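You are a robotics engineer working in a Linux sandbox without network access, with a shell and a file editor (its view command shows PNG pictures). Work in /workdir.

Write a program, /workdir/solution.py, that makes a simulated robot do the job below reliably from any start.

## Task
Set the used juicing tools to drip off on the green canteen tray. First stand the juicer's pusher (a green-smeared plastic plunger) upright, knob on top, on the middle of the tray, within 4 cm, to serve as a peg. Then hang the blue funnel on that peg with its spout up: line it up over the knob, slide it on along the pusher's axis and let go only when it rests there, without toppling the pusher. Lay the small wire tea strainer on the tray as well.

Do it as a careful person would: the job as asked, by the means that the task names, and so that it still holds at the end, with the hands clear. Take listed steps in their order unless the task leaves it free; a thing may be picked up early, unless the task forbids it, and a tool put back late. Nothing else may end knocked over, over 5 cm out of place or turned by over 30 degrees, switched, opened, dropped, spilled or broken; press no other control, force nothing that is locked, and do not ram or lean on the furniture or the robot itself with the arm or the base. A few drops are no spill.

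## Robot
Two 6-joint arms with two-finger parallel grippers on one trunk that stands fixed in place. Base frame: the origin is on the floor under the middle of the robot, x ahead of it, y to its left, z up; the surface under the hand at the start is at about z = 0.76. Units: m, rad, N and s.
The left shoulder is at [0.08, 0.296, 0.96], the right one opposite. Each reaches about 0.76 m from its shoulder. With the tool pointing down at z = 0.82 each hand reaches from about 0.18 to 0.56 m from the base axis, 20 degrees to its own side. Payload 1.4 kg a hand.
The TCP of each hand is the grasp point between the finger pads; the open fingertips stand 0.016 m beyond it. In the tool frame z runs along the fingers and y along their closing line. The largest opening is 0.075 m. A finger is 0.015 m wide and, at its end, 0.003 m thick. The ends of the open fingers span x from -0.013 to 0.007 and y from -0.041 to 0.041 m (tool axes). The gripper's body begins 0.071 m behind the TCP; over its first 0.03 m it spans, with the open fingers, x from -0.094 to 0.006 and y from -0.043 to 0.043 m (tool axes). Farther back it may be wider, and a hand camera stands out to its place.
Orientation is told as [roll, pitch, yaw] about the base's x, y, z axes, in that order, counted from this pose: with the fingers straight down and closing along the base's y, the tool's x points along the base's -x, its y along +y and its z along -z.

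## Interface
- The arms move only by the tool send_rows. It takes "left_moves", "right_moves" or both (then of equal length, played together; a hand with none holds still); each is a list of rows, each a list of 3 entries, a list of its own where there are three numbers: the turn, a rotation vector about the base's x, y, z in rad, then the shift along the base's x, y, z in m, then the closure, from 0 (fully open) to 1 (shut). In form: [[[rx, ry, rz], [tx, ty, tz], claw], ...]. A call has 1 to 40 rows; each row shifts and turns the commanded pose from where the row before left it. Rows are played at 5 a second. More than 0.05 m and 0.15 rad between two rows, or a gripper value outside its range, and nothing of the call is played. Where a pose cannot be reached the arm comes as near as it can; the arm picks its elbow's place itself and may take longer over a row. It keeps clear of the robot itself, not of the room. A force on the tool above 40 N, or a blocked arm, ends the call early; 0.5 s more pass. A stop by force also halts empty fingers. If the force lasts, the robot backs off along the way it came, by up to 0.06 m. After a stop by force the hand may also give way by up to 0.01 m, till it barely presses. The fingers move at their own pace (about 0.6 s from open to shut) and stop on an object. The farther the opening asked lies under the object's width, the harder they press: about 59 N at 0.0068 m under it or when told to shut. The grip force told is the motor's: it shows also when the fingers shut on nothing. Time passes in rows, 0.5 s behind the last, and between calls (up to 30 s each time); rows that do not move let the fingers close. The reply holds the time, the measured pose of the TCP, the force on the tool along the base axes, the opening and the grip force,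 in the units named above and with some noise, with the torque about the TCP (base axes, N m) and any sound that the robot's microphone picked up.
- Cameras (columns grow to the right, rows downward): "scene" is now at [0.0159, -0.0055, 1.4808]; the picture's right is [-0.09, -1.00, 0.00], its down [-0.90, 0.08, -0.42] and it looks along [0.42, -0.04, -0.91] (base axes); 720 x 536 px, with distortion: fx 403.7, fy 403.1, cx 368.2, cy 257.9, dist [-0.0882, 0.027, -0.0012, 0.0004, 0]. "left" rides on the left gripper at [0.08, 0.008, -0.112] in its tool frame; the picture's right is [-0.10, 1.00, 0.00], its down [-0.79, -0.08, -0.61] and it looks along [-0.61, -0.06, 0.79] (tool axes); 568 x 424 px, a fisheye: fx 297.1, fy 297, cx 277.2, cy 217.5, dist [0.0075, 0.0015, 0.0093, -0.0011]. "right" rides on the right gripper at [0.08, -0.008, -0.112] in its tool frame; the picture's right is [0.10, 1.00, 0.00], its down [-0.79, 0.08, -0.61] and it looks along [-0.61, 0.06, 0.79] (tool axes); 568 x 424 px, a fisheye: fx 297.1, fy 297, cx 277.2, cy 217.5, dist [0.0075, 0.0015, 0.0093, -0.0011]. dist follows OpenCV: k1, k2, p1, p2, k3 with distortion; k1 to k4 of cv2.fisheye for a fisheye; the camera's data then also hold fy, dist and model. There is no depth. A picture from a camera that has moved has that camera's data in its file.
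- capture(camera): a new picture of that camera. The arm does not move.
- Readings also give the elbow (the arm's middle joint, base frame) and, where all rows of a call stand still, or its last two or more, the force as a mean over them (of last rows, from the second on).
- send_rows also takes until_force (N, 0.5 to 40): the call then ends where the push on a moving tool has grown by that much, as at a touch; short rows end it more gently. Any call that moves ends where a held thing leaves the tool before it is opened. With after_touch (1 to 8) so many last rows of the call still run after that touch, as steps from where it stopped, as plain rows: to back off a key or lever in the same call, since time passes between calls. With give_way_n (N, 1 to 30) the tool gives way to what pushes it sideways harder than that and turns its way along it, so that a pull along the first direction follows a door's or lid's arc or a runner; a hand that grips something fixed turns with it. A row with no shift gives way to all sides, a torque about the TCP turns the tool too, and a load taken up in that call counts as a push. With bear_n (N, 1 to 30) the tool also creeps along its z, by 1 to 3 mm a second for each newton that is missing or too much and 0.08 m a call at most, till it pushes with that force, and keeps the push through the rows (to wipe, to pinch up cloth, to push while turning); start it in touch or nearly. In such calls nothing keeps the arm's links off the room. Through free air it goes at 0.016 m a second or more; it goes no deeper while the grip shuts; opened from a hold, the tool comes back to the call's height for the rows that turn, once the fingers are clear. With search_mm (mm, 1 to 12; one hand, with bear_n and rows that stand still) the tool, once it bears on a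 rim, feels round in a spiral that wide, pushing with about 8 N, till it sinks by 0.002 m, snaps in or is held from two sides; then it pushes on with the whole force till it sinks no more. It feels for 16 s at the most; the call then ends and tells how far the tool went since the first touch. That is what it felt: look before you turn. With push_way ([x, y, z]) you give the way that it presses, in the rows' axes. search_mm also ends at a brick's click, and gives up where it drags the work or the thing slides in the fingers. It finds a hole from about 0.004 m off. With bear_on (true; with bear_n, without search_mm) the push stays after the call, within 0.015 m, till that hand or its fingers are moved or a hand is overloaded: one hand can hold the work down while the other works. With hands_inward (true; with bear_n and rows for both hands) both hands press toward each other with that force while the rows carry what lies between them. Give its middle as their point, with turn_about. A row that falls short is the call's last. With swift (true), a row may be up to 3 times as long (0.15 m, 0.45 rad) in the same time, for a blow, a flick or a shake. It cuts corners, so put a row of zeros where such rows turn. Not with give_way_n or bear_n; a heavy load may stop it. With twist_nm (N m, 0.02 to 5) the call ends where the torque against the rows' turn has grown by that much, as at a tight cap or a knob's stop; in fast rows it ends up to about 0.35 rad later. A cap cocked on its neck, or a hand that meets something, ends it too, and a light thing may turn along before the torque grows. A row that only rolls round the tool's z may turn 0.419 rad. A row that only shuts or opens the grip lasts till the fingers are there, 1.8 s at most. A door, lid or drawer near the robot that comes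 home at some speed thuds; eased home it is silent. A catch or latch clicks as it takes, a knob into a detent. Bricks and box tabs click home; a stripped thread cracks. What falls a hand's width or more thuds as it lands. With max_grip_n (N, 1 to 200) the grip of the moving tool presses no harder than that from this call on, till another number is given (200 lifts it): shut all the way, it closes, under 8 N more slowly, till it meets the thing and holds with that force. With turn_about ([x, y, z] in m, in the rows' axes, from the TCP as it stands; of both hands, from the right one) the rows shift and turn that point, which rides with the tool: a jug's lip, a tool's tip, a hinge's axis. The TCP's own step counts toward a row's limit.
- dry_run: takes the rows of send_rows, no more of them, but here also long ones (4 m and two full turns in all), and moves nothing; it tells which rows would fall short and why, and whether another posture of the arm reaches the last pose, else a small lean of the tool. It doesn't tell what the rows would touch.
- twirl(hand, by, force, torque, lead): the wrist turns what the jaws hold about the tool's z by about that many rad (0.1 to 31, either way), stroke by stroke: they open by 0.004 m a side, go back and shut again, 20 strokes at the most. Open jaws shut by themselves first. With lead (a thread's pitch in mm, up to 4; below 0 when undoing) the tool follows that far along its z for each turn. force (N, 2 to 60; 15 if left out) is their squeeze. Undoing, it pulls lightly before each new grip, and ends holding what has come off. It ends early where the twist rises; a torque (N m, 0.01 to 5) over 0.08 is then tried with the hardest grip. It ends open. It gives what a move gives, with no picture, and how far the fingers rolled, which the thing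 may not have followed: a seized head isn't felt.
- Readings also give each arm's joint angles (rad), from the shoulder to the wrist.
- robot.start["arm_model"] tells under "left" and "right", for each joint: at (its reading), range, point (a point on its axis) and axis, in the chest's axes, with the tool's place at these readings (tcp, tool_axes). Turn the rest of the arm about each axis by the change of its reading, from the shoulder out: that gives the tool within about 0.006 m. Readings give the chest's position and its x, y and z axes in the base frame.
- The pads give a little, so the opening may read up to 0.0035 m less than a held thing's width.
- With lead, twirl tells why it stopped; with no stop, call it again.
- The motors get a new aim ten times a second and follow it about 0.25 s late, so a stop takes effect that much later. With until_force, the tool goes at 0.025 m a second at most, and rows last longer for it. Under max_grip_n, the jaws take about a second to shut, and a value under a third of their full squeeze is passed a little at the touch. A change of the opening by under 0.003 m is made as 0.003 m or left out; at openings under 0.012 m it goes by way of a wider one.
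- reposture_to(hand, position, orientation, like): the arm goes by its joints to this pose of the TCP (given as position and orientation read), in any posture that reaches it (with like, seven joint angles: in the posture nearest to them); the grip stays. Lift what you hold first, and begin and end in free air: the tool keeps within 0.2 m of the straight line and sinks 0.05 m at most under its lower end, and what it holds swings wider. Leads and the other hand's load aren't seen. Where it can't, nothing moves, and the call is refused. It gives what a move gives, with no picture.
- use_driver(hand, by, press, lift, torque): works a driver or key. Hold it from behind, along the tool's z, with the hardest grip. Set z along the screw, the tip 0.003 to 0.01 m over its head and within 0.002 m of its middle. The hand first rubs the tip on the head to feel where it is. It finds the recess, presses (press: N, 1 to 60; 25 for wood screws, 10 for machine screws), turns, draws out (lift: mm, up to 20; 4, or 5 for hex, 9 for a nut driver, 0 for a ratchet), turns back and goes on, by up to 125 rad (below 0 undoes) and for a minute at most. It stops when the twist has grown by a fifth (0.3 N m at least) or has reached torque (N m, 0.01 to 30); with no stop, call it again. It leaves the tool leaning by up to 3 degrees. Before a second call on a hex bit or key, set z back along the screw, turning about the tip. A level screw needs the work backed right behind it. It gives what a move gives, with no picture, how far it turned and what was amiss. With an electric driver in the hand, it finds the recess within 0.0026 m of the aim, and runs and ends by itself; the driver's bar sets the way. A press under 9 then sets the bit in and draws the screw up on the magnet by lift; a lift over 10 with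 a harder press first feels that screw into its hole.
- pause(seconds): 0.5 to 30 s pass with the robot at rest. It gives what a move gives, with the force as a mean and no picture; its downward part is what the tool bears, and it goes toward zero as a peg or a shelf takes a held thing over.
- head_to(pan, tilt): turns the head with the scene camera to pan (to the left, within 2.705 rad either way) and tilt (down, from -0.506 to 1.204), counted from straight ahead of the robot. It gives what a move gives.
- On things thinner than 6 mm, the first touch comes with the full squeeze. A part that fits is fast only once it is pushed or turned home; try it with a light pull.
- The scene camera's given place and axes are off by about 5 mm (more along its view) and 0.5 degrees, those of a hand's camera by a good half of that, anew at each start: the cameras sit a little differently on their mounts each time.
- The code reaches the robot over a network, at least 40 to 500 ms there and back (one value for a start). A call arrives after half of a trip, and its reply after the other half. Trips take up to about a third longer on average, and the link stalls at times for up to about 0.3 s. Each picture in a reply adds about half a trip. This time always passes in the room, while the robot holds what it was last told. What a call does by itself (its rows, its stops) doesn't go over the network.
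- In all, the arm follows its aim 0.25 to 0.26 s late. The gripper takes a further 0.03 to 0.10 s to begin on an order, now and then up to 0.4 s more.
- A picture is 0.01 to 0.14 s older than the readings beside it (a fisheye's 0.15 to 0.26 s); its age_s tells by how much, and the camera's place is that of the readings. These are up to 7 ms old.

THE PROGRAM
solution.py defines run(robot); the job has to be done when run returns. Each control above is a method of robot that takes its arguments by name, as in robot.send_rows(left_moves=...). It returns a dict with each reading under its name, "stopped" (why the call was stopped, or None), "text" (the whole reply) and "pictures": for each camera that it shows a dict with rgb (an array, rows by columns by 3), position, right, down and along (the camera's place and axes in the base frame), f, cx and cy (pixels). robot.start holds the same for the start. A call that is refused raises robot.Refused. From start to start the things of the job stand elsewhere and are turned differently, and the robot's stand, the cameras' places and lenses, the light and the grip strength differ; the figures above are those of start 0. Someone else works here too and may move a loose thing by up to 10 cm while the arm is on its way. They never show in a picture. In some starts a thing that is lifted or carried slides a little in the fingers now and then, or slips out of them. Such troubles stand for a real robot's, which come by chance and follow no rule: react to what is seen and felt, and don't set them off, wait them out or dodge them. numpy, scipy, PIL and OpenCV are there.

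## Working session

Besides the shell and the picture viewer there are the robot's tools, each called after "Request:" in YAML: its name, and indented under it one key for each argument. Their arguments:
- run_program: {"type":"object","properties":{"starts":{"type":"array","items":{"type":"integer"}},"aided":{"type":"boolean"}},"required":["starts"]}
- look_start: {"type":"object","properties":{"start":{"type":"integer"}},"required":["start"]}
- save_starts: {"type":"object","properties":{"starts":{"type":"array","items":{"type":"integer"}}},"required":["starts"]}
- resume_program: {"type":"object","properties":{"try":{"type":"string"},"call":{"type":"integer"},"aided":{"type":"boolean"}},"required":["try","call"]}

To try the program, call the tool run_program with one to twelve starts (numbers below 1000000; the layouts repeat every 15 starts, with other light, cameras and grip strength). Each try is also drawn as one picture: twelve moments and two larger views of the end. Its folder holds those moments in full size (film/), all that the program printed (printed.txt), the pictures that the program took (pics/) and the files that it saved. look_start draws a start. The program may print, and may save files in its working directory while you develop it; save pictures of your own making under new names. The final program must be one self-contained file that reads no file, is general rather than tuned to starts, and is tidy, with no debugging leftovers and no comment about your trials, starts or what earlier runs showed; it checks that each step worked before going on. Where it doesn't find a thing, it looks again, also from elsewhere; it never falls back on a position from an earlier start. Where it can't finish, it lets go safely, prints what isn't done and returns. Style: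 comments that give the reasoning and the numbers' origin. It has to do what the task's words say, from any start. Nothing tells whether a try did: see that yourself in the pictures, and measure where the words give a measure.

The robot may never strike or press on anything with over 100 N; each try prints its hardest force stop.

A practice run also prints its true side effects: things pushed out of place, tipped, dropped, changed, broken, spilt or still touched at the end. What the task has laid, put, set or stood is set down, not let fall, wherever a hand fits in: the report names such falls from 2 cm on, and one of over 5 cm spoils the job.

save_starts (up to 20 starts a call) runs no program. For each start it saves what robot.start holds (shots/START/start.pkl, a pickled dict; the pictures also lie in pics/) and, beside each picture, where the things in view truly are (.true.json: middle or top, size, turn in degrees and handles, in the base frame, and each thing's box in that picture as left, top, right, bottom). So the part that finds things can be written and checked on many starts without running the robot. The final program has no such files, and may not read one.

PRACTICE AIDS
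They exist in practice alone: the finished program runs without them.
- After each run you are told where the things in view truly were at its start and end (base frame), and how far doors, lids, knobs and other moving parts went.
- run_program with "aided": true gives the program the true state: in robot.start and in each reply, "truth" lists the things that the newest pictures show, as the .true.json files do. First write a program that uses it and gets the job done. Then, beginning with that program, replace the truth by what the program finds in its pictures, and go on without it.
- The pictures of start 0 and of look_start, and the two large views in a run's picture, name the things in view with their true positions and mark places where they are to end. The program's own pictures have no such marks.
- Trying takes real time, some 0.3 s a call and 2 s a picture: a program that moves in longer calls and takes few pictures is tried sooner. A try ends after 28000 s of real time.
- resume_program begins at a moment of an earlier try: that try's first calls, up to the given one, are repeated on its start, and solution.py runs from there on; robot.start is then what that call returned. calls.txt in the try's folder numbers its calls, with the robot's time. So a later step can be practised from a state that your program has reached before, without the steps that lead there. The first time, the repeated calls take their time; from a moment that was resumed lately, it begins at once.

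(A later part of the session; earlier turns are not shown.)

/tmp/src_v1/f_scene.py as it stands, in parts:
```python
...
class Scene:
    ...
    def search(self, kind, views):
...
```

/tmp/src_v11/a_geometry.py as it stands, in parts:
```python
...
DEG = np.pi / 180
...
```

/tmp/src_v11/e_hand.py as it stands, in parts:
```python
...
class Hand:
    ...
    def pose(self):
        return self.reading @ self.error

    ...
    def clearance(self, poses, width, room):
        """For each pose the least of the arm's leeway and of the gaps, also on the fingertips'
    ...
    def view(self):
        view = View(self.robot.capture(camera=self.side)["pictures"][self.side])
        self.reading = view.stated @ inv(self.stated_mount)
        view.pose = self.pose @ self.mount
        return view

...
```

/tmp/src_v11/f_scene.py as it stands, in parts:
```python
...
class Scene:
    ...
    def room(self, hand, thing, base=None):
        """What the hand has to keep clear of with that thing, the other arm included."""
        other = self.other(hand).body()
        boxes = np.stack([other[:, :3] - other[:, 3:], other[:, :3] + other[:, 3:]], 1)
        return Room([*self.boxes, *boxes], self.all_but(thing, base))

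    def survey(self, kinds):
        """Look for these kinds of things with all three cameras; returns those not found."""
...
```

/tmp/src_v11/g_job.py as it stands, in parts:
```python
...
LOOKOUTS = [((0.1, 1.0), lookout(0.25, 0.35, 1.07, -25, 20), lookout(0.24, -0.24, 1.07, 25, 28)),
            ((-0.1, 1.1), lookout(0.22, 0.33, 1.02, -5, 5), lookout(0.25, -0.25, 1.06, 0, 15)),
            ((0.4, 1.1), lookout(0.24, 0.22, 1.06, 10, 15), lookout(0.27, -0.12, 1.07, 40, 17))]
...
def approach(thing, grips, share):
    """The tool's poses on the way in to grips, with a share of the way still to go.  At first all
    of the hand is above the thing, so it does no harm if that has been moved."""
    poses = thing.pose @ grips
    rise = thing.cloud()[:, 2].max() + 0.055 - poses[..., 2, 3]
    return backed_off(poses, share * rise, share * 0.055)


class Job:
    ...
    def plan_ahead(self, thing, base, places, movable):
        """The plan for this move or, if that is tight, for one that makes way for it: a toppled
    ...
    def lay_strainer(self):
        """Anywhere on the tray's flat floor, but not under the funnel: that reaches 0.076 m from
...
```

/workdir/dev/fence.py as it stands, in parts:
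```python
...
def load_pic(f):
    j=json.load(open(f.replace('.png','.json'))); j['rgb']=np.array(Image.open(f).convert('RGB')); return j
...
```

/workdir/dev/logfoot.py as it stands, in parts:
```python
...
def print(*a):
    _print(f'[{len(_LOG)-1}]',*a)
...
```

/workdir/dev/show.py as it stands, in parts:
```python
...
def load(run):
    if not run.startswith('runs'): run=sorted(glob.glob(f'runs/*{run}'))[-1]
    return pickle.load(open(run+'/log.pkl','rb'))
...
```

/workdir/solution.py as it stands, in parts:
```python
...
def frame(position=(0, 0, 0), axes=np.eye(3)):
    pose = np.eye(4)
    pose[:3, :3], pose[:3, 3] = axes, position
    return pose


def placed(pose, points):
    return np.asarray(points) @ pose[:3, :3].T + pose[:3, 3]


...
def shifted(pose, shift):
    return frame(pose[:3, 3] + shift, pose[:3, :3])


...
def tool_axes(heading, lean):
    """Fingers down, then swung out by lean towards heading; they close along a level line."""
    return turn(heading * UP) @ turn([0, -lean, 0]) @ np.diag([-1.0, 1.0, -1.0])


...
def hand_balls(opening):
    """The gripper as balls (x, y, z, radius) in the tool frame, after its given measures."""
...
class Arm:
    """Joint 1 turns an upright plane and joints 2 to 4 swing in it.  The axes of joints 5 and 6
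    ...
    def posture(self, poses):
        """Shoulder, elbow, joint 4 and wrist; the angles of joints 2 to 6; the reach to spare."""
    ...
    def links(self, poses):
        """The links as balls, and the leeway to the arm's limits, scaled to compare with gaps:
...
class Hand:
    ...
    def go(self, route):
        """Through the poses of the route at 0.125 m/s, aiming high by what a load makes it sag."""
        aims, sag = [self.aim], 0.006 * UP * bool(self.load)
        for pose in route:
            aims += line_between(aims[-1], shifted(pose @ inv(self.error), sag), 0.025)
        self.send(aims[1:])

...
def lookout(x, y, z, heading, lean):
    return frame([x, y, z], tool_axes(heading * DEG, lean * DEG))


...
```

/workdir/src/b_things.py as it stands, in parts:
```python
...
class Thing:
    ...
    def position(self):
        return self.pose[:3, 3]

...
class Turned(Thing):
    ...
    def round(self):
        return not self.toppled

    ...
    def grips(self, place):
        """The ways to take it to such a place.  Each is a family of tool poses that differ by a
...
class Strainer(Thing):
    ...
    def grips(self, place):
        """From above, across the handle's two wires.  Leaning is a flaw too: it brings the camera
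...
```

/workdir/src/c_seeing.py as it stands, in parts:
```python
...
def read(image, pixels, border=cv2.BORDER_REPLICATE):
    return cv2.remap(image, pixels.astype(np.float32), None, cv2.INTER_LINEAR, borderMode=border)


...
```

View /tmp/m134.png

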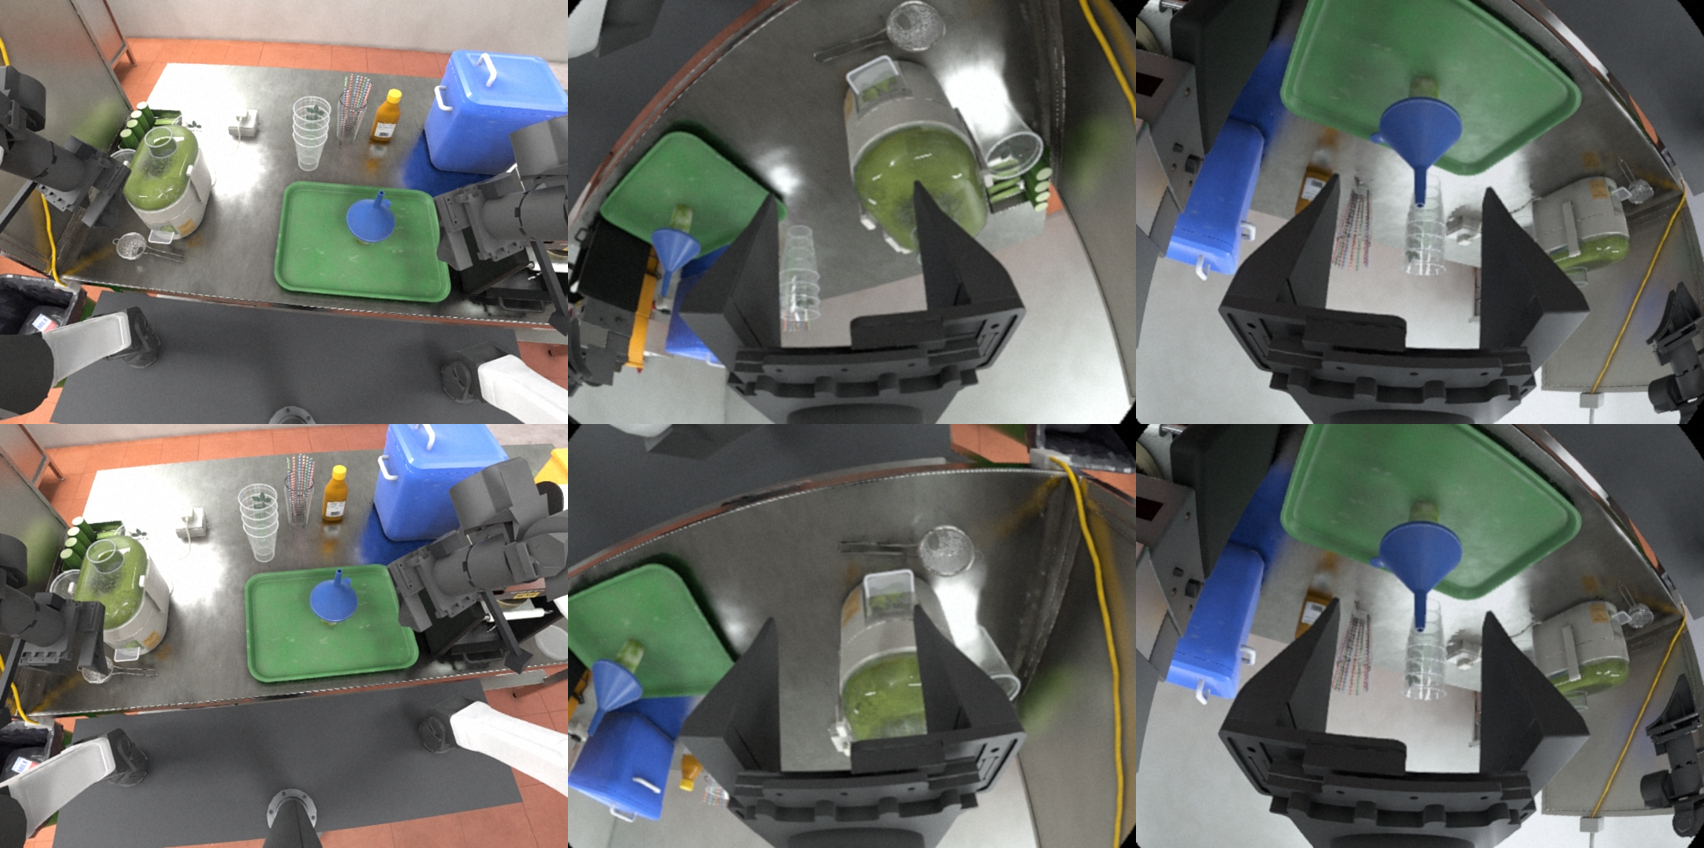

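```bash
cd /workdir; cat > dev/p134.py <<'E'
import sys; sys.argv=sys.argv[:1]
exec(open('dev/moved2.py').read().split("if __name__=='__main__':\n  for M")[0])
r='runs/035_start134/pics/'
class Rb:
    def __init__(s):
        s.start=pickle.load(open('shots/14/start.pkl','rb'))
        s.f={'scene':'214','left':'215','right':'216'}
    def capture(s,camera): return dict(pictures={camera:load_pic(r+s.f[camera]+'_'+camera+'.png')})
job=Job(Rb())
for h in job.hands: h.view()
print(job.scene.survey([Funnel,Pusher,Strainer]))
th=job.things
for t in th.values(): print(t.name,t.position.round(3),round(np.arctan2(t.pose[1,0],t.pose[0,0])/DEG))
print(np.array(job.scene.boxes).round(3).reshape(-1,6))
for h,g in zip(job.hands,LOOKOUTS[0][1:]): h.reading=h.aim=g; h.error=np.eye(4)
got=[]
job.move=lambda thing,base,places: got.append(job.plan_ahead(thing,base,places,[o for o in th.values() if type(o) is not Tray]))
job.lay_strainer(); print(got[0].room,got[0].grip)
pickle.dump(dict(things={t.name:t.pose for t in th.values()},boxes=job.scene.boxes),open('/tmp/p134.pkl','wb'))
s=th[Strainer]; h=job.hands[0]; room=job.scene.room(h,s)
for g,w,f in s.grips(np.eye(4)):
    g=np.array(g); print(g[0][:3,3].round(3),g[0][:3,2].round(2),g[0][0,0].round(1),[h.clearance(approach(s,g,sh),w,room).round(3)[0] for sh in (0,1)])
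E
python3 dev/p134.py 2>&1 | tail -70
```

```text
[<class '__main__.Strainer'>]
tray [ 0.396 -0.139  0.76 ] 0
funnel [ 0.401 -0.146  0.851] 0
pusher [ 0.401 -0.145  0.764] 0
[[ 0.331  0.346  0.76   0.606  0.383  1.   ]
 [ 0.336  0.329  0.76   0.601  0.4    1.   ]
 [ 0.345  0.313  0.76   0.593  0.416  1.   ]
 [ 0.356  0.299  0.76   0.581  0.43   1.   ]
 [ 0.371  0.287  0.76   0.567  0.442  1.   ]
 [ 0.387  0.279  0.76   0.551  0.451  1.   ]
 [ 0.404  0.273  0.76   0.533  0.456  1.   ]
 [ 0.301  0.323  0.76   0.422  0.407  0.832]
 [ 0.442  0.308  0.76   0.702  1.365  1.   ]
 [-0.578  0.608  0.76   2.422  2.365  2.76 ]
 [ 0.595 -1.     0.     2.     0.058  1.15 ]
 [ 0.26  -1.     0.     2.    -0.382  1.18 ]
 [-1.    -1.     0.     0.14   1.     0.86 ]]
Traceback (most recent call last):
  File "/workdir/dev/p134.py", line 18, in <module>
    job.lay_strainer(); print(got[0].room,got[0].grip)
    ~~~~~~~~~~~~~~~~^^
  File "<string>", line 293, in lay_strainer
KeyError: <class '__main__.Strainer'>
```

```bash
cd /workdir; ls runs/035_start134/pics | grep png | tail -32 | tr '\n' ' '; sed -i "s/s.f={'scene':'214','left':'215','right':'216'}/s.f={'scene':'208','left':'209','right':'210'}/; s/^job=Job(Rb())/dbg=print\njob=Job(Rb())/" dev/p134.py; python3 dev/p134.py 2>&1 | tail -90
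```

```text
113_right.png 142_left.png 143_scene.png 144_right.png 151_scene.png 152_left.png 153_right.png 156_left.png 163_scene.png 164_left.png 165_right.png 170_scene.png 171_left.png 172_right.png 178_scene.png 179_left.png 180_right.png 186_scene.png 187_left.png 188_right.png 192_scene.png 193_left.png 194_right.png 200_scene.png 201_left.png 202_right.png 208_scene.png 209_left.png 210_right.png 214_scene.png 215_left.png 216_right.png evidence funnel [ 0.4   -0.146  0.848] 118 1.02
evidence funnel [ 0.584 -0.45   0.823] 122 0.55
evidence funnel [0.594 0.012 0.815] 112 0.41
evidence funnel [ 0.402 -0.147  0.851] 0 1.58
evidence funnel [ 0.511 -0.288  0.847] 0 0.35
evidence funnel [ 0.383 -0.37   0.848] 0 0.25
evidence pusher [ 0.402 -0.148  0.764] 0 0.91
evidence strainer [0.303 0.44  0.76 ] 0 1.39
evidence strainer [ 0.206 -0.13   0.76 ] 0 0.86
evidence strainer [0.817 0.572 0.76 ] 0 -0.23
evidence strainer [0.708 0.23  0.76 ] 0 0.04
evidence strainer [ 0.226 -0.428  0.76 ] 0 0.59
evidence strainer [0.2   0.007 0.76 ] 0 0.8
[]
tray [ 0.396 -0.138  0.76 ] 0
funnel [ 0.401 -0.146  0.851] 0
pusher [ 0.4   -0.145  0.764] 0
strainer [0.304 0.447 0.76 ] -94
[[ 0.332  0.348  0.76   0.608  0.384  1.   ]
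 [ 0.338  0.33   0.76   0.602  0.402  1.   ]
 [ 0.346  0.314  0.76   0.594  0.418  1.   ]
 [ 0.358  0.3    0.76   0.582  0.432  1.   ]
 [ 0.372  0.289  0.76   0.568  0.443  1.   ]
 [ 0.388  0.28   0.76   0.552  0.452  1.   ]
 [ 0.405  0.275  0.76   0.535  0.457  1.   ]
 [ 0.303  0.324  0.76   0.424  0.408  0.832]
 [ 0.444  0.309  0.76   0.704  1.366  1.   ]
 [-0.576  0.609  0.76   2.424  2.366  2.76 ]
 [ 0.595 -1.     0.     2.     0.06   1.15 ]
 [ 0.26  -1.     0.     2.    -0.38   1.18 ]
 [-1.    -1.     0.     0.14   1.     0.86 ]]
0 None
[0.066 0.    0.023] [-0.17  0.   -0.98] -1.0 [np.float64(-0.017), np.float64(-0.013)]
[0.066 0.    0.023] [ 0.  0. -1.] -1.0 [np.float64(-0.017), np.float64(-0.016)]
[0.066 0.    0.023] [ 0.17  0.   -0.98] -1.0 [np.float64(-0.017), np.float64(-0.017)]
[0.066 0.    0.023] [ 0.34  0.   -0.94] -0.9 [np.float64(-0.017), np.float64(-0.017)]
[0.066 0.    0.023] [ 0.5   0.   -0.87] -0.9 [np.float64(-0.017), np.float64(-0.022)]
[0.066 0.    0.023] [ 0.17 -0.   -0.98] 1.0 [np.float64(-0.017), np.float64(-0.011)]
[0.066 0.    0.023] [ 0.  0. -1.] 1.0 [np.float64(-0.017), np.float64(-0.014)]
[0.066 0.    0.023] [-0.17  0.   -0.98] 1.0 [np.float64(-0.017), np.float64(-0.017)]
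[0.066 0.    0.023] [-0.34  0.   -0.94] 0.9 [np.float64(-0.017), np.float64(-0.016)]
[0.066 0.    0.023] [-0.5   0.   -0.87] 0.9 [np.float64(-0.017), np.float64(-0.016)]
[0.052 0.    0.026] [-0.17  0.   -0.98] -1.0 [np.float64(-0.017), np.float64(-0.015)]
[0.052 0.    0.026] [ 0.  0. -1.] -1.0 [np.float64(-0.017), np.float64(-0.017)]
[0.052 0.    0.026] [ 0.17  0.   -0.98] -1.0 [np.float64(-0.016), np.float64(-0.017)]
[0.052 0.    0.026] [ 0.34  0.   -0.94] -0.9 [np.float64(-0.018), np.float64(-0.017)]
[0.052 0.    0.026] [ 0.5   0.   -0.87] -0.9 [np.float64(-0.018), np.float64(-0.026)]
[0.052 0.    0.026] [ 0.  0. -1.] 1.0 [np.float64(-0.015), np.float64(-0.011)]
[0.052 0.    0.026] [-0.17  0.   -0.98] 1.0 [np.float64(-0.014), np.float64(-0.017)]
[0.052 0.    0.026] [-0.34  0.   -0.94] 0.9 [np.float64(-0.017), np.float64(-0.018)]
[0.052 0.    0.026] [-0.5   0.   -0.87] 0.9 [np.float64(-0.017), np.float64(-0.017)]
[0.066 0.    0.028] [-0.17  0.   -0.98] -1.0 [np.float64(-0.017), np.float64(-0.013)]
[0.066 0.    0.028] [ 0.  0. -1.] -1.0 [np.float64(-0.016), np.float64(-0.016)]
[0.066 0.    0.028] [ 0.17  0.   -0.98] -1.0 [np.float64(-0.017), np.float64(-0.017)]
[0.066 0.    0.028] [ 0.34  0.   -0.94] -0.9 [np.float64(-0.016), np.float64(-0.017)]
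[0.066 0.    0.028] [ 0.5   0.   -0.87] -0.9 [np.float64(-0.017), np.float64(-0.022)]
[0.066 0.    0.028] [ 0.17 -0.   -0.98] 1.0 [np.float64(-0.015), np.float64(-0.011)]
[0.066 0.    0.028] [ 0.  0. -1.] 1.0 [np.float64(-0.014), np.float64(-0.014)]
[0.066 0.    0.028] [-0.17  0.   -0.98] 1.0 [np.float64(-0.017), np.float64(-0.017)]
[0.066 0.    0.028] [-0.34  0.   -0.94] 0.9 [np.float64(-0.016), np.float64(-0.016)]
[0.066 0.    0.028] [-0.5   0.   -0.87] 0.9 [np.float64(-0.017), np.float64(-0.016)]
[0.052 0.    0.031] [-0.17  0.   -0.98] -1.0 [np.float64(-0.016), np.float64(-0.015)]
[0.052 0.    0.031] [ 0.  0. -1.] -1.0 [np.float64(-0.017), np.float64(-0.017)]
[0.052 0.    0.031] [ 0.17  0.   -0.98] -1.0 [np.float64(-0.016), np.float64(-0.017)]
[0.052 0.    0.031] [ 0.34  0.   -0.94] -0.9 [np.float64(-0.018), np.float64(-0.017)]
[0.052 0.    0.031] [ 0.5   0.   -0.87] -0.9 [np.float64(-0.018), np.float64(-0.026)]
[0.052 0.    0.031] [ 0.17 -0.   -0.98] 1.0 [np.float64(-0.012), np.float64(-0.004)]
[0.052 0.    0.031] [ 0.  0. -1.] 1.0 [np.float64(-0.011), np.float64(-0.011)]
[0.052 0.    0.031] [-0.17  0.   -0.98] 1.0 [np.float64(-0.013), np.float64(-0.017)]
[0.052 0.    0.031] [-0.34  0.   -0.94] 0.9 [np.float64(-0.017), np.float64(-0.018)]
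[0.052 0.    0.031] [-0.5   0.   -0.87] 0.9 [np.float64(-0.017), np.float64(-0.017)]
[0.088 0.    0.023] [-0.17  0.   -0.98] -1.0 [np.float64(-0.017), np.float64(-0.006)]
[0.088 0.    0.023] [ 0.  0. -1.] -1.0 [np.float64(-0.017), np.float64(-0.012)]
[0.088 0.    0.023] [ 0.17  0.   -0.98] -1.0 [np.float64(-0.017), np.float64(-0.016)]
[0.088 0.    0.023] [ 0.34  0.   -0.94] -0.9 [np.float64(-0.017), np.float64(-0.016)]
[0.088 0.    0.023] [ 0.5   0.   -0.87] -0.9 [np.float64(-0.019), np.float64(-0.016)]
[0.088 0.    0.023] [ 0.17 -0.   -0.98] 1.0 [np.float64(-0.017), np.float64(-0.015)]
[0.088 0.    0.023] [ 0.  0. -1.] 1.0 [np.float64(-0.017), np.float64(-0.017)]
[0.088 0.    0.023] [-0.17  0.   -0.98] 1.0 [np.float64(-0.018), np.float64(-0.017)]
[0.088 0.    0.023] [-0.34  0.   -0.94] 0.9 [np.float64(-0.017), np.float64(-0.017)]
[0.088 0.    0.023] [-0.5   0.   -0.87] 0.9 [np.float64(-0.017), np.float64(-0.014)]
[0.112 0.    0.017] [-0.17  0.   -0.98] -1.0 [np.float64(-0.01), np.float64(0.006)]
[0.112 0.    0.017] [ 0.  0. -1.] -1.0 [np.float64(-0.017), np.float64(-0.004)]
[0.112 0.    0.017] [ 0.17  0.   -0.98] -1.0 [np.float64(-0.017), np.float64(-0.013)]
[0.112 0.    0.017] [ 0.34  0.   -0.94] -0.9 [np.float64(-0.017), np.float64(-0.016)]
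[0.112 0.    0.017] [ 0.17 -0.   -0.98] 1.0 [np.float64(-0.017), np.float64(-0.017)]
[0.112 0.    0.017] [ 0.  0. -1.] 1.0 [np.float64(-0.017), np.float64(-0.017)]
[0.112 0.    0.017] [-0.17  0.   -0.98] 1.0 [np.float64(-0.017), np.float64(-0.017)]
[0.112 0.    0.017] [-0.34  0.   -0.94] 0.9 [np.float64(-0.017), np.float64(-0.015)]
[0.112 0.    0.017] [-0.5   0.   -0.87] 0.9 [np.float64(-0.015), np.float64(-0.005)]
```

```bash
cd /workdir; cat dev/self.py | head -30; grep -h -i "refus\|meet" runs/03[67]*/printed.txt | head; cat dev/build.py
cat > dev/probe.py <<'E'
def run(robot):
    import pickle
    job=Job(robot); h=job.hands[0]
    h.go([lookout(*h.pose[:2,3],1.05,0,30),LOOKOUTS[0][1]]); out=[]
    for heading,lean,z,y in product((0,45,-45,90,-90,110,-110),(0,25),(0.785,0.87),(0.18,0.3,0.42)):
        ax=tool_axes(heading*DEG,lean*DEG)
        poses=[frame([0.33,y,1.0],ax)]+[frame([x,y,z],ax) for x in np.arange(0.33,0.1,-0.01)]
        rows=[[s[3:].tolist(),s[:3].tolist(),0.5] for s in map(step_between,[h.aim,*poses],poses)]
        try: t=robot.dry_run(left_moves=rows)['text']
        except robot.Refused as e: t='REF '+str(e)
        out.append((heading,lean,z,y,poses,t))
    pickle.dump(out,open('probe.pkl','wb'))
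    for o in out[:3]: print(o[:4],o[5][:500])
def dbg(*a): pass
def record(*a): pass
E
python3 dev/build.py dev/probe.py; tail -5 solution.py
```

```text
exec(open('dev/rig.py').read())
rows=[]
for f in sorted(glob.glob('runs/037_*/log.pkl')+glob.glob('runs/036_*/log.pkl')+glob.glob('runs/02[67]_*/log.pkl')+glob.glob('runs/01[0-9]_*/log.pkl')):
    try: d=pickle.load(open(f,'rb'))
    except Exception: continue
    st=d['log'][0][2]
    if 'arm_model' not in st: continue
    for side in ('left','right'):
        arm=Arm(st,side)
        for i,(n,kw,r) in enumerate(d['log']):
            if n!='send_rows' or side+'_moves' not in kw: continue
            P=frame(r[side+'_position'],Rotation.from_euler('xyz',r[side+'_orientation']).as_matrix()@tool_axes(0,0))
            B=hand_balls(r[side+'_grip_width']); C=placed(P,B[:,:3]); J,ang,_=arm.posture(P[None])
            m=(norm((C-arm.base)[:,:2],axis=1)-B[:,3]).min(); w=norm((J[0,3]-arm.base)[:2]); w3=norm(J[0,3]-arm.base)
            rows.append(("robot's body" in r['text'],m,w,w3,ang[0,1],P[2,3],f[5:18],i,side))
bad=[r for r in rows if r[0]]; ok=[r for r in rows if not r[0]]
seen=set()
for r in bad:
    k=(r[6],round(r[1],3))
    if k not in seen: seen.add(k); print('refused',np.round(r[1:6],3),r[6:])
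for k in (1,2,3):
    print('ok, least by',k); seen=set()
    for r in sorted(ok,key=lambda r:r[k]):
        if r[6] not in seen and len(seen)<5: seen.add(r[6]); print('   ',np.round(r[1:6],3),r[6:])
import sys,glob,re
parts=sorted(glob.glob('src/[a-z]_*.py'))
s=''.join(open(p).read() for p in parts)
if len(sys.argv)>1:
    for f in sys.argv[1:]: s+='\n\n'+open(f).read()
else:
    s=''.join(l for l in s.splitlines(True) if not re.match(r'\s*(dbg|record)\(',l))
    for i,l in enumerate(s.splitlines(),1):
        if len(l)>100: print('long',i,l)
open('solution.py','w').write(s); print(len(s.splitlines()),'lines')
1595 lines
        out.append((heading,lean,z,y,poses,t))
    pickle.dump(out,open('probe.pkl','wb'))
    for o in out[:3]: print(o[:4],o[5][:500])
def dbg(*a): pass
def record(*a): pass
```

Request:
run_program:
  starts: [14]

```text
start 14: the program ran to its end; ended at 9 s after 85 calls; force stops 0; side effects: none; picture: runs/038_start14/film.png
truly, at the start (base frame, m): juicer pusher middle [0.648, 0.19, 0.833], turned 89.0 degrees; serving tray top [0.39, -0.14, 0.764], turned -90.0 degrees; funnel middle [0.407, 0.171, 0.822], turned 19.0 degrees; tea strainer middle [0.229, 0.336, 0.784], turned 93.0 degrees; canteen tray middle [0.39, -0.14, 0.771], turned -90.0 degrees; pulp lump middle [0.355, 0.371, 0.792], turned 99.0 degrees; pulp box middle [0.356, 0.367, 0.805], turned -90.0 degrees; cup sealer middle [0.352, -0.507, 0.97], turned -90.0 degrees; left juicer latch middle [0.439, 0.451, 0.89], turned to 0.0 degrees (shut 0.0, open 28.0); pulp lump middle [0.358, 0.351, 0.795], turned 160.0 degrees; sealer drawer middle [0.316, -0.512, 0.822], slid to 0.0 (shut 0.0, open 0.125); yellow power lead middle [0.395, 0.63,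 1.003]; plastic cup middle [0.491, 0.504, 0.823], turned 110.0 degrees; juicer lid middle [0.462, 0.367, 0.947], turned -90.0 degrees; juicer middle [0.484, 0.367, 0.835], turned -90.0 degrees; juicer strainer middle [0.49, 0.361, 0.889], turned -90.0 degrees
truly, at the end (base frame, m): juicer pusher middle [0.648, 0.19, 0.833], turned 89.0 degrees; serving tray top [0.39, -0.14, 0.764], turned -90.0 degrees; funnel middle [0.407, 0.171, 0.822], turned 19.0 degrees; tea strainer middle [0.229, 0.336, 0.784], turned 93.0 degrees; canteen tray middle [0.39, -0.14, 0.771], turned -90.0 degrees; cup sealer middle [0.352, -0.507, 0.97], turned -90.0 degrees; sealer drawer middle [0.316, -0.512, 0.822], slid to 0.0 (shut 0.0, open 0.125); juicer lid middle [0.462, 0.367, 0.947], turned -90.0 degrees; right juicer latch middle [0.439, 0.283, 0.89], turned to 0.0 degrees (shut 0.0, open 28.0); left juicer latch middle [0.439, 0.451, 0.89], turned to 0.0 degrees (shut 0.0, open 28.0); pulp lump middle [0.358, 0.351, 0.795], turned 160.0 degrees; pulp box middle [0.356, 0.367, 0.805], turned -90.0 degrees; pulp lump middle [0.355, 0.371, 0.792], turned 99.0 degrees; juicer strainer middle [0.49, 0.361, 0.889], turned -90.0 degrees; yellow power lead middle [0.395, 0.63, 1.003]; juicer middle [0.484, 0.367, 0.835], turned -90.0 degrees
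truly, parts that move: left juicer latch turns from 0 (shut) to 28 (open) degrees: 0 at the start, 0 to 0 on the way, 0 at the end; sealer drawer slides from 0 (shut) to 125 (open) mm: 0 at the start, 0 to 0 on the way, 0 at the end; right juicer latch turns from 0 (shut) to 28 (open) degrees: 0 at the start, 0 to 0 on the way, 0 at the end
(0, 0, 0.785, 0.18) left hand would fall short: row 19, 20, 21, 22, 23, 24 (row 19: the arm would meet the robot's body; short by 0.011 m and 0.0 rad; no clear posture reaches the last pose from here)
(0, 0, 0.785, 0.3) left hand would fall short: row 16, 17, 18, 19, 20, 21, 22, 23, 24 (row 16: the arm would meet the robot's body; short by 0.009 m and 0.0 rad; no clear posture reaches the last pose from here)
(0, 0, 0.785, 0.42) left hand would fall short: row 19, 20, 21, 22, 23, 24 (row 19: the arm would meet the robot's body; short by 0.012 m and 0.0 rad; no clear posture reaches the last pose from here)
```

```bash
cd /workdir; cp /tmp/solution_035.py solution.py; cat > dev/probe2.py <<'E'
import re
exec(open('dev/rig.py').read())
out=pickle.load(open('runs/038_start14/probe.pkl','rb')); st=pickle.load(open('shots/14/start.pkl','rb')); arm=Arm(st,'left'); print(arm.base,arm.lengths,arm.wrist)
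for hd,lean,z,y,poses,t in out:
    m=re.search(r'\(row (\d+): ([^;]*); short by ([\d.]+)',t)
    if not m: print(hd,lean,z,y,t[:80]); continue
    i=int(m[1])-1; P=shifted(poses[i],[float(m[3]),0,0])
    B=hand_balls(0.0375); C=placed(P,B[:,:3]); J,ang,_=arm.posture(P[None])
    g=norm((C-arm.base)[:,:2],axis=1)-B[:,3]
    print(hd,lean,z,y,'row',i,m[2][:30].ljust(30),'x',P[0,3].round(3),'ball',g.min().round(3),g.argmin(),'minx',(C[:,0]-B[:,3]).min().round(3),'wrist h',norm((J[0,3]-arm.base)[:2]).round(3),'3d',norm(J[0,3]-arm.base).round(3),'knuckle',norm((J[0,2]-arm.base)[:2]).round(3),'lee',arm.links(P[None])[1].round(3))
E
python3 dev/probe2.py
```

```text
[0.0599 0.2999 0.96  ] [0.01994242 0.26403344 0.252225   0.07401587] [-0.04397888  0.00001014 -0.16629749]
0 0 0.785 0.18 row 18 the arm would meet the robot's x 0.171 ball 0.096 0 minx 0.057 wrist h 0.196 3d 0.196 knuckle 0.196 lee [0.042]
0 0 0.785 0.3 row 15 the arm would meet the robot's x 0.199 ball 0.025 0 minx 0.085 wrist h 0.183 3d 0.183 knuckle 0.183 lee [0.037]
0 0 0.785 0.42 row 18 the arm would meet the robot's x 0.172 ball 0.096 0 minx 0.058 wrist h 0.197 3d 0.197 knuckle 0.197 lee [0.042]
0 0 0.87 0.18 row 18 the arm would meet the robot's x 0.17 ball 0.096 0 minx 0.056 wrist h 0.195 3d 0.21 knuckle 0.195 lee [0.06]
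0 0 0.87 0.3 row 13 the arm would meet the robot's x 0.223 ball 0.049 0 minx 0.109 wrist h 0.207 3d 0.221 knuckle 0.207 lee [0.064]
0 0 0.87 0.42 row 18 the arm would meet the robot's x 0.17 ball 0.096 0 minx 0.056 wrist h 0.195 3d 0.21 knuckle 0.195 lee [0.06]
0 25 0.785 0.18 row 4 the arm would meet the robot's x 0.309 ball 0.143 0 minx 0.153 wrist h 0.249 3d 0.249 knuckle 0.221 lee [0.051]
0 25 0.785 0.3 row 4 the arm would meet the robot's x 0.309 ball 0.093 0 minx 0.153 wrist h 0.219 3d 0.219 knuckle 0.187 lee [0.038]
0 25 0.785 0.42 row 4 the arm would meet the robot's x 0.309 ball 0.143 0 minx 0.153 wrist h 0.249 3d 0.25 knuckle 0.221 lee [0.051]
0 25 0.87 0.18 row 18 the arm would meet the robot's x 0.165 ball 0.097 0 minx 0.009 wrist h 0.141 3d 0.162 knuckle 0.124 lee [0.04]
0 25 0.87 0.3 row 8 the arm would meet the robot's x 0.27 ball 0.054 0 minx 0.114 wrist h 0.18 3d 0.196 knuckle 0.148 lee [0.044]
0 25 0.87 0.42 row 18 the arm would meet the robot's x 0.165 ball 0.097 0 minx 0.009 wrist h 0.141 3d 0.162 knuckle 0.124 lee [0.04]
45 0 0.785 0.18 row 14 the arm would meet the robot's x 0.21 ball 0.145 7 minx 0.122 wrist h 0.202 3d 0.202 knuckle 0.202 lee [0.044]
45 0 0.785 0.3 row 14 the arm would meet the robot's x 0.21 ball 0.082 0 minx 0.122 wrist h 0.184 3d 0.184 knuckle 0.184 lee [0.037]
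45 0 0.785 0.42 row 16 the arm would meet the robot's x 0.184 ball 0.059 0 minx 0.096 wrist h 0.217 3d 0.217 knuckle 0.217 lee [0.05]
45 0 0.87 0.18 row 15 the arm would meet the robot's x 0.198 ball 0.134 7 minx 0.11 wrist h 0.191 3d 0.206 knuckle 0.191 lee [0.059]
45 0 0.87 0.3 row 15 the arm would meet the robot's x 0.198 ball 0.072 0 minx 0.11 wrist h 0.172 3d 0.188 knuckle 0.172 lee [0.053]
45 0 0.87 0.42 row 18 the arm would meet the robot's x 0.17 ball 0.049 0 minx 0.082 wrist h 0.207 3d 0.22 knuckle 0.207 lee [0.064]
45 25 0.785 0.18 row 7 the arm would meet the robot's x 0.279 ball 0.194 7 minx 0.161 wrist h 0.243 3d 0.243 knuckle 0.237 lee [0.059]
45 25 0.785 0.3 row 7 the arm would meet the robot's x 0.279 ball 0.131 0 minx 0.161 wrist h 0.199 3d 0.199 knuckle 0.178 lee [0.035]
45 25 0.785 0.42 row 7 the arm would meet the robot's x 0.279 ball 0.104 0 minx 0.161 wrist h 0.221 3d 0.221 knuckle 0.191 lee [0.039]
45 25 0.87 0.18 row 15 the arm would meet the robot's x 0.194 ball 0.129 6 minx 0.076 wrist h 0.181 3d 0.197 knuckle 0.185 lee [0.036]
45 25 0.87 0.3 row 15 the arm would meet the robot's x 0.194 ball 0.072 4 minx 0.076 wrist h 0.115 3d 0.139 knuckle 0.096 lee [0.034]
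45 25 0.87 0.42 row 12 the arm would meet the robot's x 0.232 ball 0.059 0 minx 0.114 wrist h 0.18 3d 0.197 knuckle 0.149 lee [0.045]
-45 0 0.785 0.18 row 14 the arm would meet the robot's x 0.212 ball 0.081 0 minx 0.124 wrist h 0.237 3d 0.238 knuckle 0.237 lee [0.058]
-45 0 0.785 0.3 row 14 the arm would meet the robot's x 0.212 ball 0.083 0 minx 0.124 wrist h 0.186 3d 0.186 knuckle 0.186 lee [0.038]
-45 0 0.785 0.42 row 14 the arm would meet the robot's x 0.212 ball 0.146 19 minx 0.124 wrist h 0.204 3d 0.204 knuckle 0.204 lee [0.045]
-45 0 0.87 0.18 row 15 the arm would meet the robot's x 0.197 ball 0.069 0 minx 0.109 wrist h 0.226 3d 0.239 knuckle 0.226 lee [0.067]
-45 0 0.87 0.3 row 15 the arm would meet the robot's x 0.198 ball 0.072 0 minx 0.11 wrist h 0.172 3d 0.188 knuckle 0.172 lee [0.053]
-45 0 0.87 0.42 row 15 the arm would meet the robot's x 0.198 ball 0.135 19 minx 0.11 wrist h 0.191 3d 0.206 knuckle 0.191 lee [0.059]
-45 25 0.785 0.18 row 8 the arm would meet the robot's x 0.265 ball 0.09 0 minx 0.147 wrist h 0.208 3d 0.208 knuckle 0.178 lee [0.034]
-45 25 0.785 0.3 row 8 the arm would meet the robot's x 0.266 ball 0.121 0 minx 0.148 wrist h 0.186 3d 0.186 knuckle 0.165 lee [0.03]
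-45 25 0.785 0.42 row 12 the arm would meet the robot's x 0.23 ball 0.155 19 minx 0.112 wrist h 0.205 3d 0.205 knuckle 0.204 lee [0.045]
-45 25 0.87 0.18 row 13 the arm would meet the robot's x 0.223 ball 0.05 0 minx 0.105 wrist h 0.172 3d 0.19 knuckle 0.142 lee [0.043]
-45 25 0.87 0.3 row 15 the arm would meet the robot's x 0.194 ball 0.072 4 minx 0.076 wrist h 0.115 3d 0.139 knuckle 0.096 lee [0.034]
-45 25 0.87 0.42 row 16 the arm would meet the robot's x 0.193 ball 0.128 18 minx 0.075 wrist h 0.18 3d 0.197 knuckle 0.184 lee [0.036]
90 0 0.785 0.18 row 12 the arm would meet the robot's x 0.228 ball 0.126 5 minx 0.177 wrist h 0.184 3d 0.185 knuckle 0.184 lee [0.006]
90 0 0.785 0.3 row 12 the arm would meet the robot's x 0.228 ball 0.118 7 minx 0.177 wrist h 0.174 3d 0.174 knuckle 0.174 lee [0.033]
90 0 0.785 0.42 row 12 the arm would meet the robot's x 0.228 ball 0.145 0 minx 0.177 wrist h 0.235 3d 0.235 knuckle 0.235 lee [0.057]
90 0 0.87 0.18 row 14 the arm would meet the robot's x 0.205 ball 0.104 5 minx 0.154 wrist h 0.164 3d 0.181 knuckle 0.164 lee [0.001]
90 0 0.87 0.3 row 14 the arm would meet the robot's x 0.205 ball 0.095 7 minx 0.154 wrist h 0.152 3d 0.17 knuckle 0.152 lee [0.047]
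90 0 0.87 0.42 row 14 the arm would meet the robot's x 0.205 ball 0.123 0 minx 0.154 wrist h 0.219 3d 0.232 knuckle 0.219 lee [0.067]
90 25 0.785 0.18 row 0 joint 4 at its end (1 is at th x 0.358 ball 0.263 5 minx 0.307 wrist h 0.334 3d 0.394 knuckle 0.349 lee [-0.012]
90 25 0.785 0.3 row 12 the arm would meet the robot's x 0.228 ball 0.117 6 minx 0.177 wrist h 0.171 3d 0.171 knuckle 0.177 lee [0.029]
90 25 0.785 0.42 row 12 the arm would meet the robot's x 0.228 ball 0.142 0 minx 0.177 wrist h 0.191 3d 0.191 knuckle 0.175 lee [0.034]
90 25 0.87 0.18 row 0 joint 4 at its end (1 is at th x 0.358 ball 0.263 5 minx 0.307 wrist h 0.334 3d 0.394 knuckle 0.349 lee [-0.012]
90 25 0.87 0.3 row 14 the arm would meet the robot's x 0.205 ball 0.094 6 minx 0.154 wrist h 0.148 3d 0.168 knuckle 0.155 lee [0.026]
90 25 0.87 0.42 row 14 the arm would meet the robot's x 0.205 ball 0.119 0 minx 0.154 wrist h 0.171 3d 0.188 knuckle 0.153 lee [0.047]
-90 0 0.785 0.18 row 12 the arm would meet the robot's x 0.228 ball 0.145 0 minx 0.177 wrist h 0.235 3d 0.235 knuckle 0.235 lee [0.057]
-90 0 0.785 0.3 row 12 the arm would meet the robot's x 0.228 ball 0.118 19 minx 0.177 wrist h 0.174 3d 0.174 knuckle 0.174 lee [0.033]
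-90 0 0.785 0.42 row 12 the arm would meet the robot's x 0.228 ball 0.126 17 minx 0.177 wrist h 0.185 3d 0.185 knuckle 0.185 lee [0.006]
-90 0 0.87 0.18 row 14 the arm would meet the robot's x 0.205 ball 0.123 0 minx 0.154 wrist h 0.219 3d 0.232 knuckle 0.219 lee [0.067]
-90 0 0.87 0.3 row 14 the arm would meet the robot's x 0.205 ball 0.095 19 minx 0.154 wrist h 0.152 3d 0.17 knuckle 0.152 lee [0.047]
-90 0 0.87 0.42 row 14 the arm would meet the robot's x 0.205 ball 0.104 17 minx 0.154 wrist h 0.164 3d 0.181 knuckle 0.164 lee [0.001]
-90 25 0.785 0.18 row 12 the arm would meet the robot's x 0.228 ball 0.142 0 minx 0.177 wrist h 0.19 3d 0.191 knuckle 0.175 lee [0.034]
-90 25 0.785 0.3 row 12 the arm would meet the robot's x 0.228 ball 0.117 18 minx 0.177 wrist h 0.171 3d 0.171 knuckle 0.177 lee [0.029]
-90 25 0.785 0.42 row 0 joint 4 at its end (1 is at th x 0.377 ball 0.281 17 minx 0.326 wrist h 0.351 3d 0.409 knuckle 0.366 lee [-0.014]
-90 25 0.87 0.18 row 14 the arm would meet the robot's x 0.205 ball 0.119 0 minx 0.154 wrist h 0.17 3d 0.188 knuckle 0.153 lee [0.047]
-90 25 0.87 0.3 row 14 the arm would meet the robot's x 0.205 ball 0.094 18 minx 0.154 wrist h 0.148 3d 0.168 knuckle 0.155 lee [0.026]
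-90 25 0.87 0.42 row 0 joint 4 at its end (1 is at th x 0.377 ball 0.281 17 minx 0.326 wrist h 0.351 3d 0.409 knuckle 0.366 lee [-0.014]
110 0 0.785 0.18 row 0 joint 6 at its end (1 is at th x 0.342 ball 0.217 5 minx 0.269 wrist h 0.278 3d 0.346 knuckle 0.278 lee [-0.015]
110 0 0.785 0.3 row 9 the arm would meet the robot's x 0.254 ball 0.131 5 minx 0.181 wrist h 0.184 3d 0.184 knuckle 0.184 lee [0.037]
110 0 0.785 0.42 row 11 the arm would meet the robot's x 0.235 ball 0.168 7 minx 0.162 wrist h 0.227 3d 0.227 knuckle 0.227 lee [0.054]
110 0 0.87 0.18 row 0 joint 6 at its end (1 is at th x 0.342 ball 0.217 5 minx 0.269 wrist h 0.278 3d 0.346 knuckle 0.278 lee [-0.015]
110 0 0.87 0.3 row 14 the arm would meet the robot's x 0.204 ball 0.085 6 minx 0.131 wrist h 0.136 3d 0.156 knuckle 0.136 lee [0.042]
110 0 0.87 0.42 row 14 the arm would meet the robot's x 0.204 ball 0.146 7 minx 0.131 wrist h 0.207 3d 0.22 knuckle 0.207 lee [0.064]
110 25 0.785 0.18 row 0 joint 4 at its end (1 is at th x 0.387 ball 0.287 5 minx 0.329 wrist h 0.369 3d 0.424 knuckle 0.391 lee [-0.032]
110 25 0.785 0.3 row 0 joint 4 at its end (1 is at th x 0.341 ball 0.224 5 minx 0.283 wrist h 0.293 3d 0.36 knuckle 0.307 lee [-0.007]
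110 25 0.785 0.42 row 12 the arm would meet the robot's x 0.231 ball 0.154 7 minx 0.173 wrist h 0.203 3d 0.203 knuckle 0.199 lee [0.043]
110 25 0.87 0.18 row 0 joint 4 at its end (1 is at th x 0.387 ball 0.287 5 minx 0.329 wrist h 0.369 3d 0.424 knuckle 0.391 lee [-0.032]
110 25 0.87 0.3 row 0 joint 4 at its end (1 is at th x 0.341 ball 0.224 5 minx 0.283 wrist h 0.293 3d 0.36 knuckle 0.307 lee [-0.007]
110 25 0.87 0.42 row 14 the arm would meet the robot's x 0.205 ball 0.132 7 minx 0.147 wrist h 0.18 3d 0.197 knuckle 0.174 lee [0.054]
-110 0 0.785 0.18 row 9 the arm would meet the robot's x 0.254 ball 0.183 19 minx 0.181 wrist h 0.241 3d 0.241 knuckle 0.241 lee [0.06]
-110 0 0.785 0.3 row 9 the arm would meet the robot's x 0.254 ball 0.131 17 minx 0.181 wrist h 0.184 3d 0.184 knuckle 0.184 lee [0.037]
-110 0 0.785 0.42 row 0 joint 6 at its end (1 is at th x 0.343 ball 0.218 17 minx 0.27 wrist h 0.279 3d 0.347 knuckle 0.279 lee [-0.015]
-110 0 0.87 0.18 row 14 the arm would meet the robot's x 0.205 ball 0.147 19 minx 0.132 wrist h 0.207 3d 0.221 knuckle 0.207 lee [0.064]
-110 0 0.87 0.3 row 14 the arm would meet the robot's x 0.205 ball 0.085 18 minx 0.132 wrist h 0.136 3d 0.156 knuckle 0.136 lee [0.043]
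-110 0 0.87 0.42 row 0 joint 6 at its end (1 is at th x 0.343 ball 0.218 17 minx 0.27 wrist h 0.279 3d 0.347 knuckle 0.279 lee [-0.015]
-110 25 0.785 0.18 row 11 the arm would meet the robot's x 0.235 ball 0.157 19 minx 0.177 wrist h 0.207 3d 0.207 knuckle 0.203 lee [0.045]
-110 25 0.785 0.3 row 0 joint 4 at its end (1 is at th x 0.36 ball 0.243 17 minx 0.302 wrist h 0.312 3d 0.376 knuckle 0.326 lee [-0.009]
-110 25 0.785 0.42 row 0 joint 4 at its end (1 is at th x 0.414 ball 0.313 17 minx 0.356 wrist h 0.394 3d 0.446 knuckle 0.416 lee [-0.035]
-110 25 0.87 0.18 row 14 the arm would meet the robot's x 0.205 ball 0.132 19 minx 0.147 wrist h 0.18 3d 0.197 knuckle 0.174 lee [0.054]
-110 25 0.87 0.3 row 0 joint 4 at its end (1 is at th x 0.36 ball 0.243 17 minx 0.302 wrist h 0.312 3d 0.376 knuckle 0.326 lee [-0.009]
-110 25 0.87 0.42 row 0 joint 4 at its end (1 is at th x 0.414 ball 0.313 17 minx 0.356 wrist h 0.394 3d 0.446 knuckle 0.416 lee [-0.035]
```

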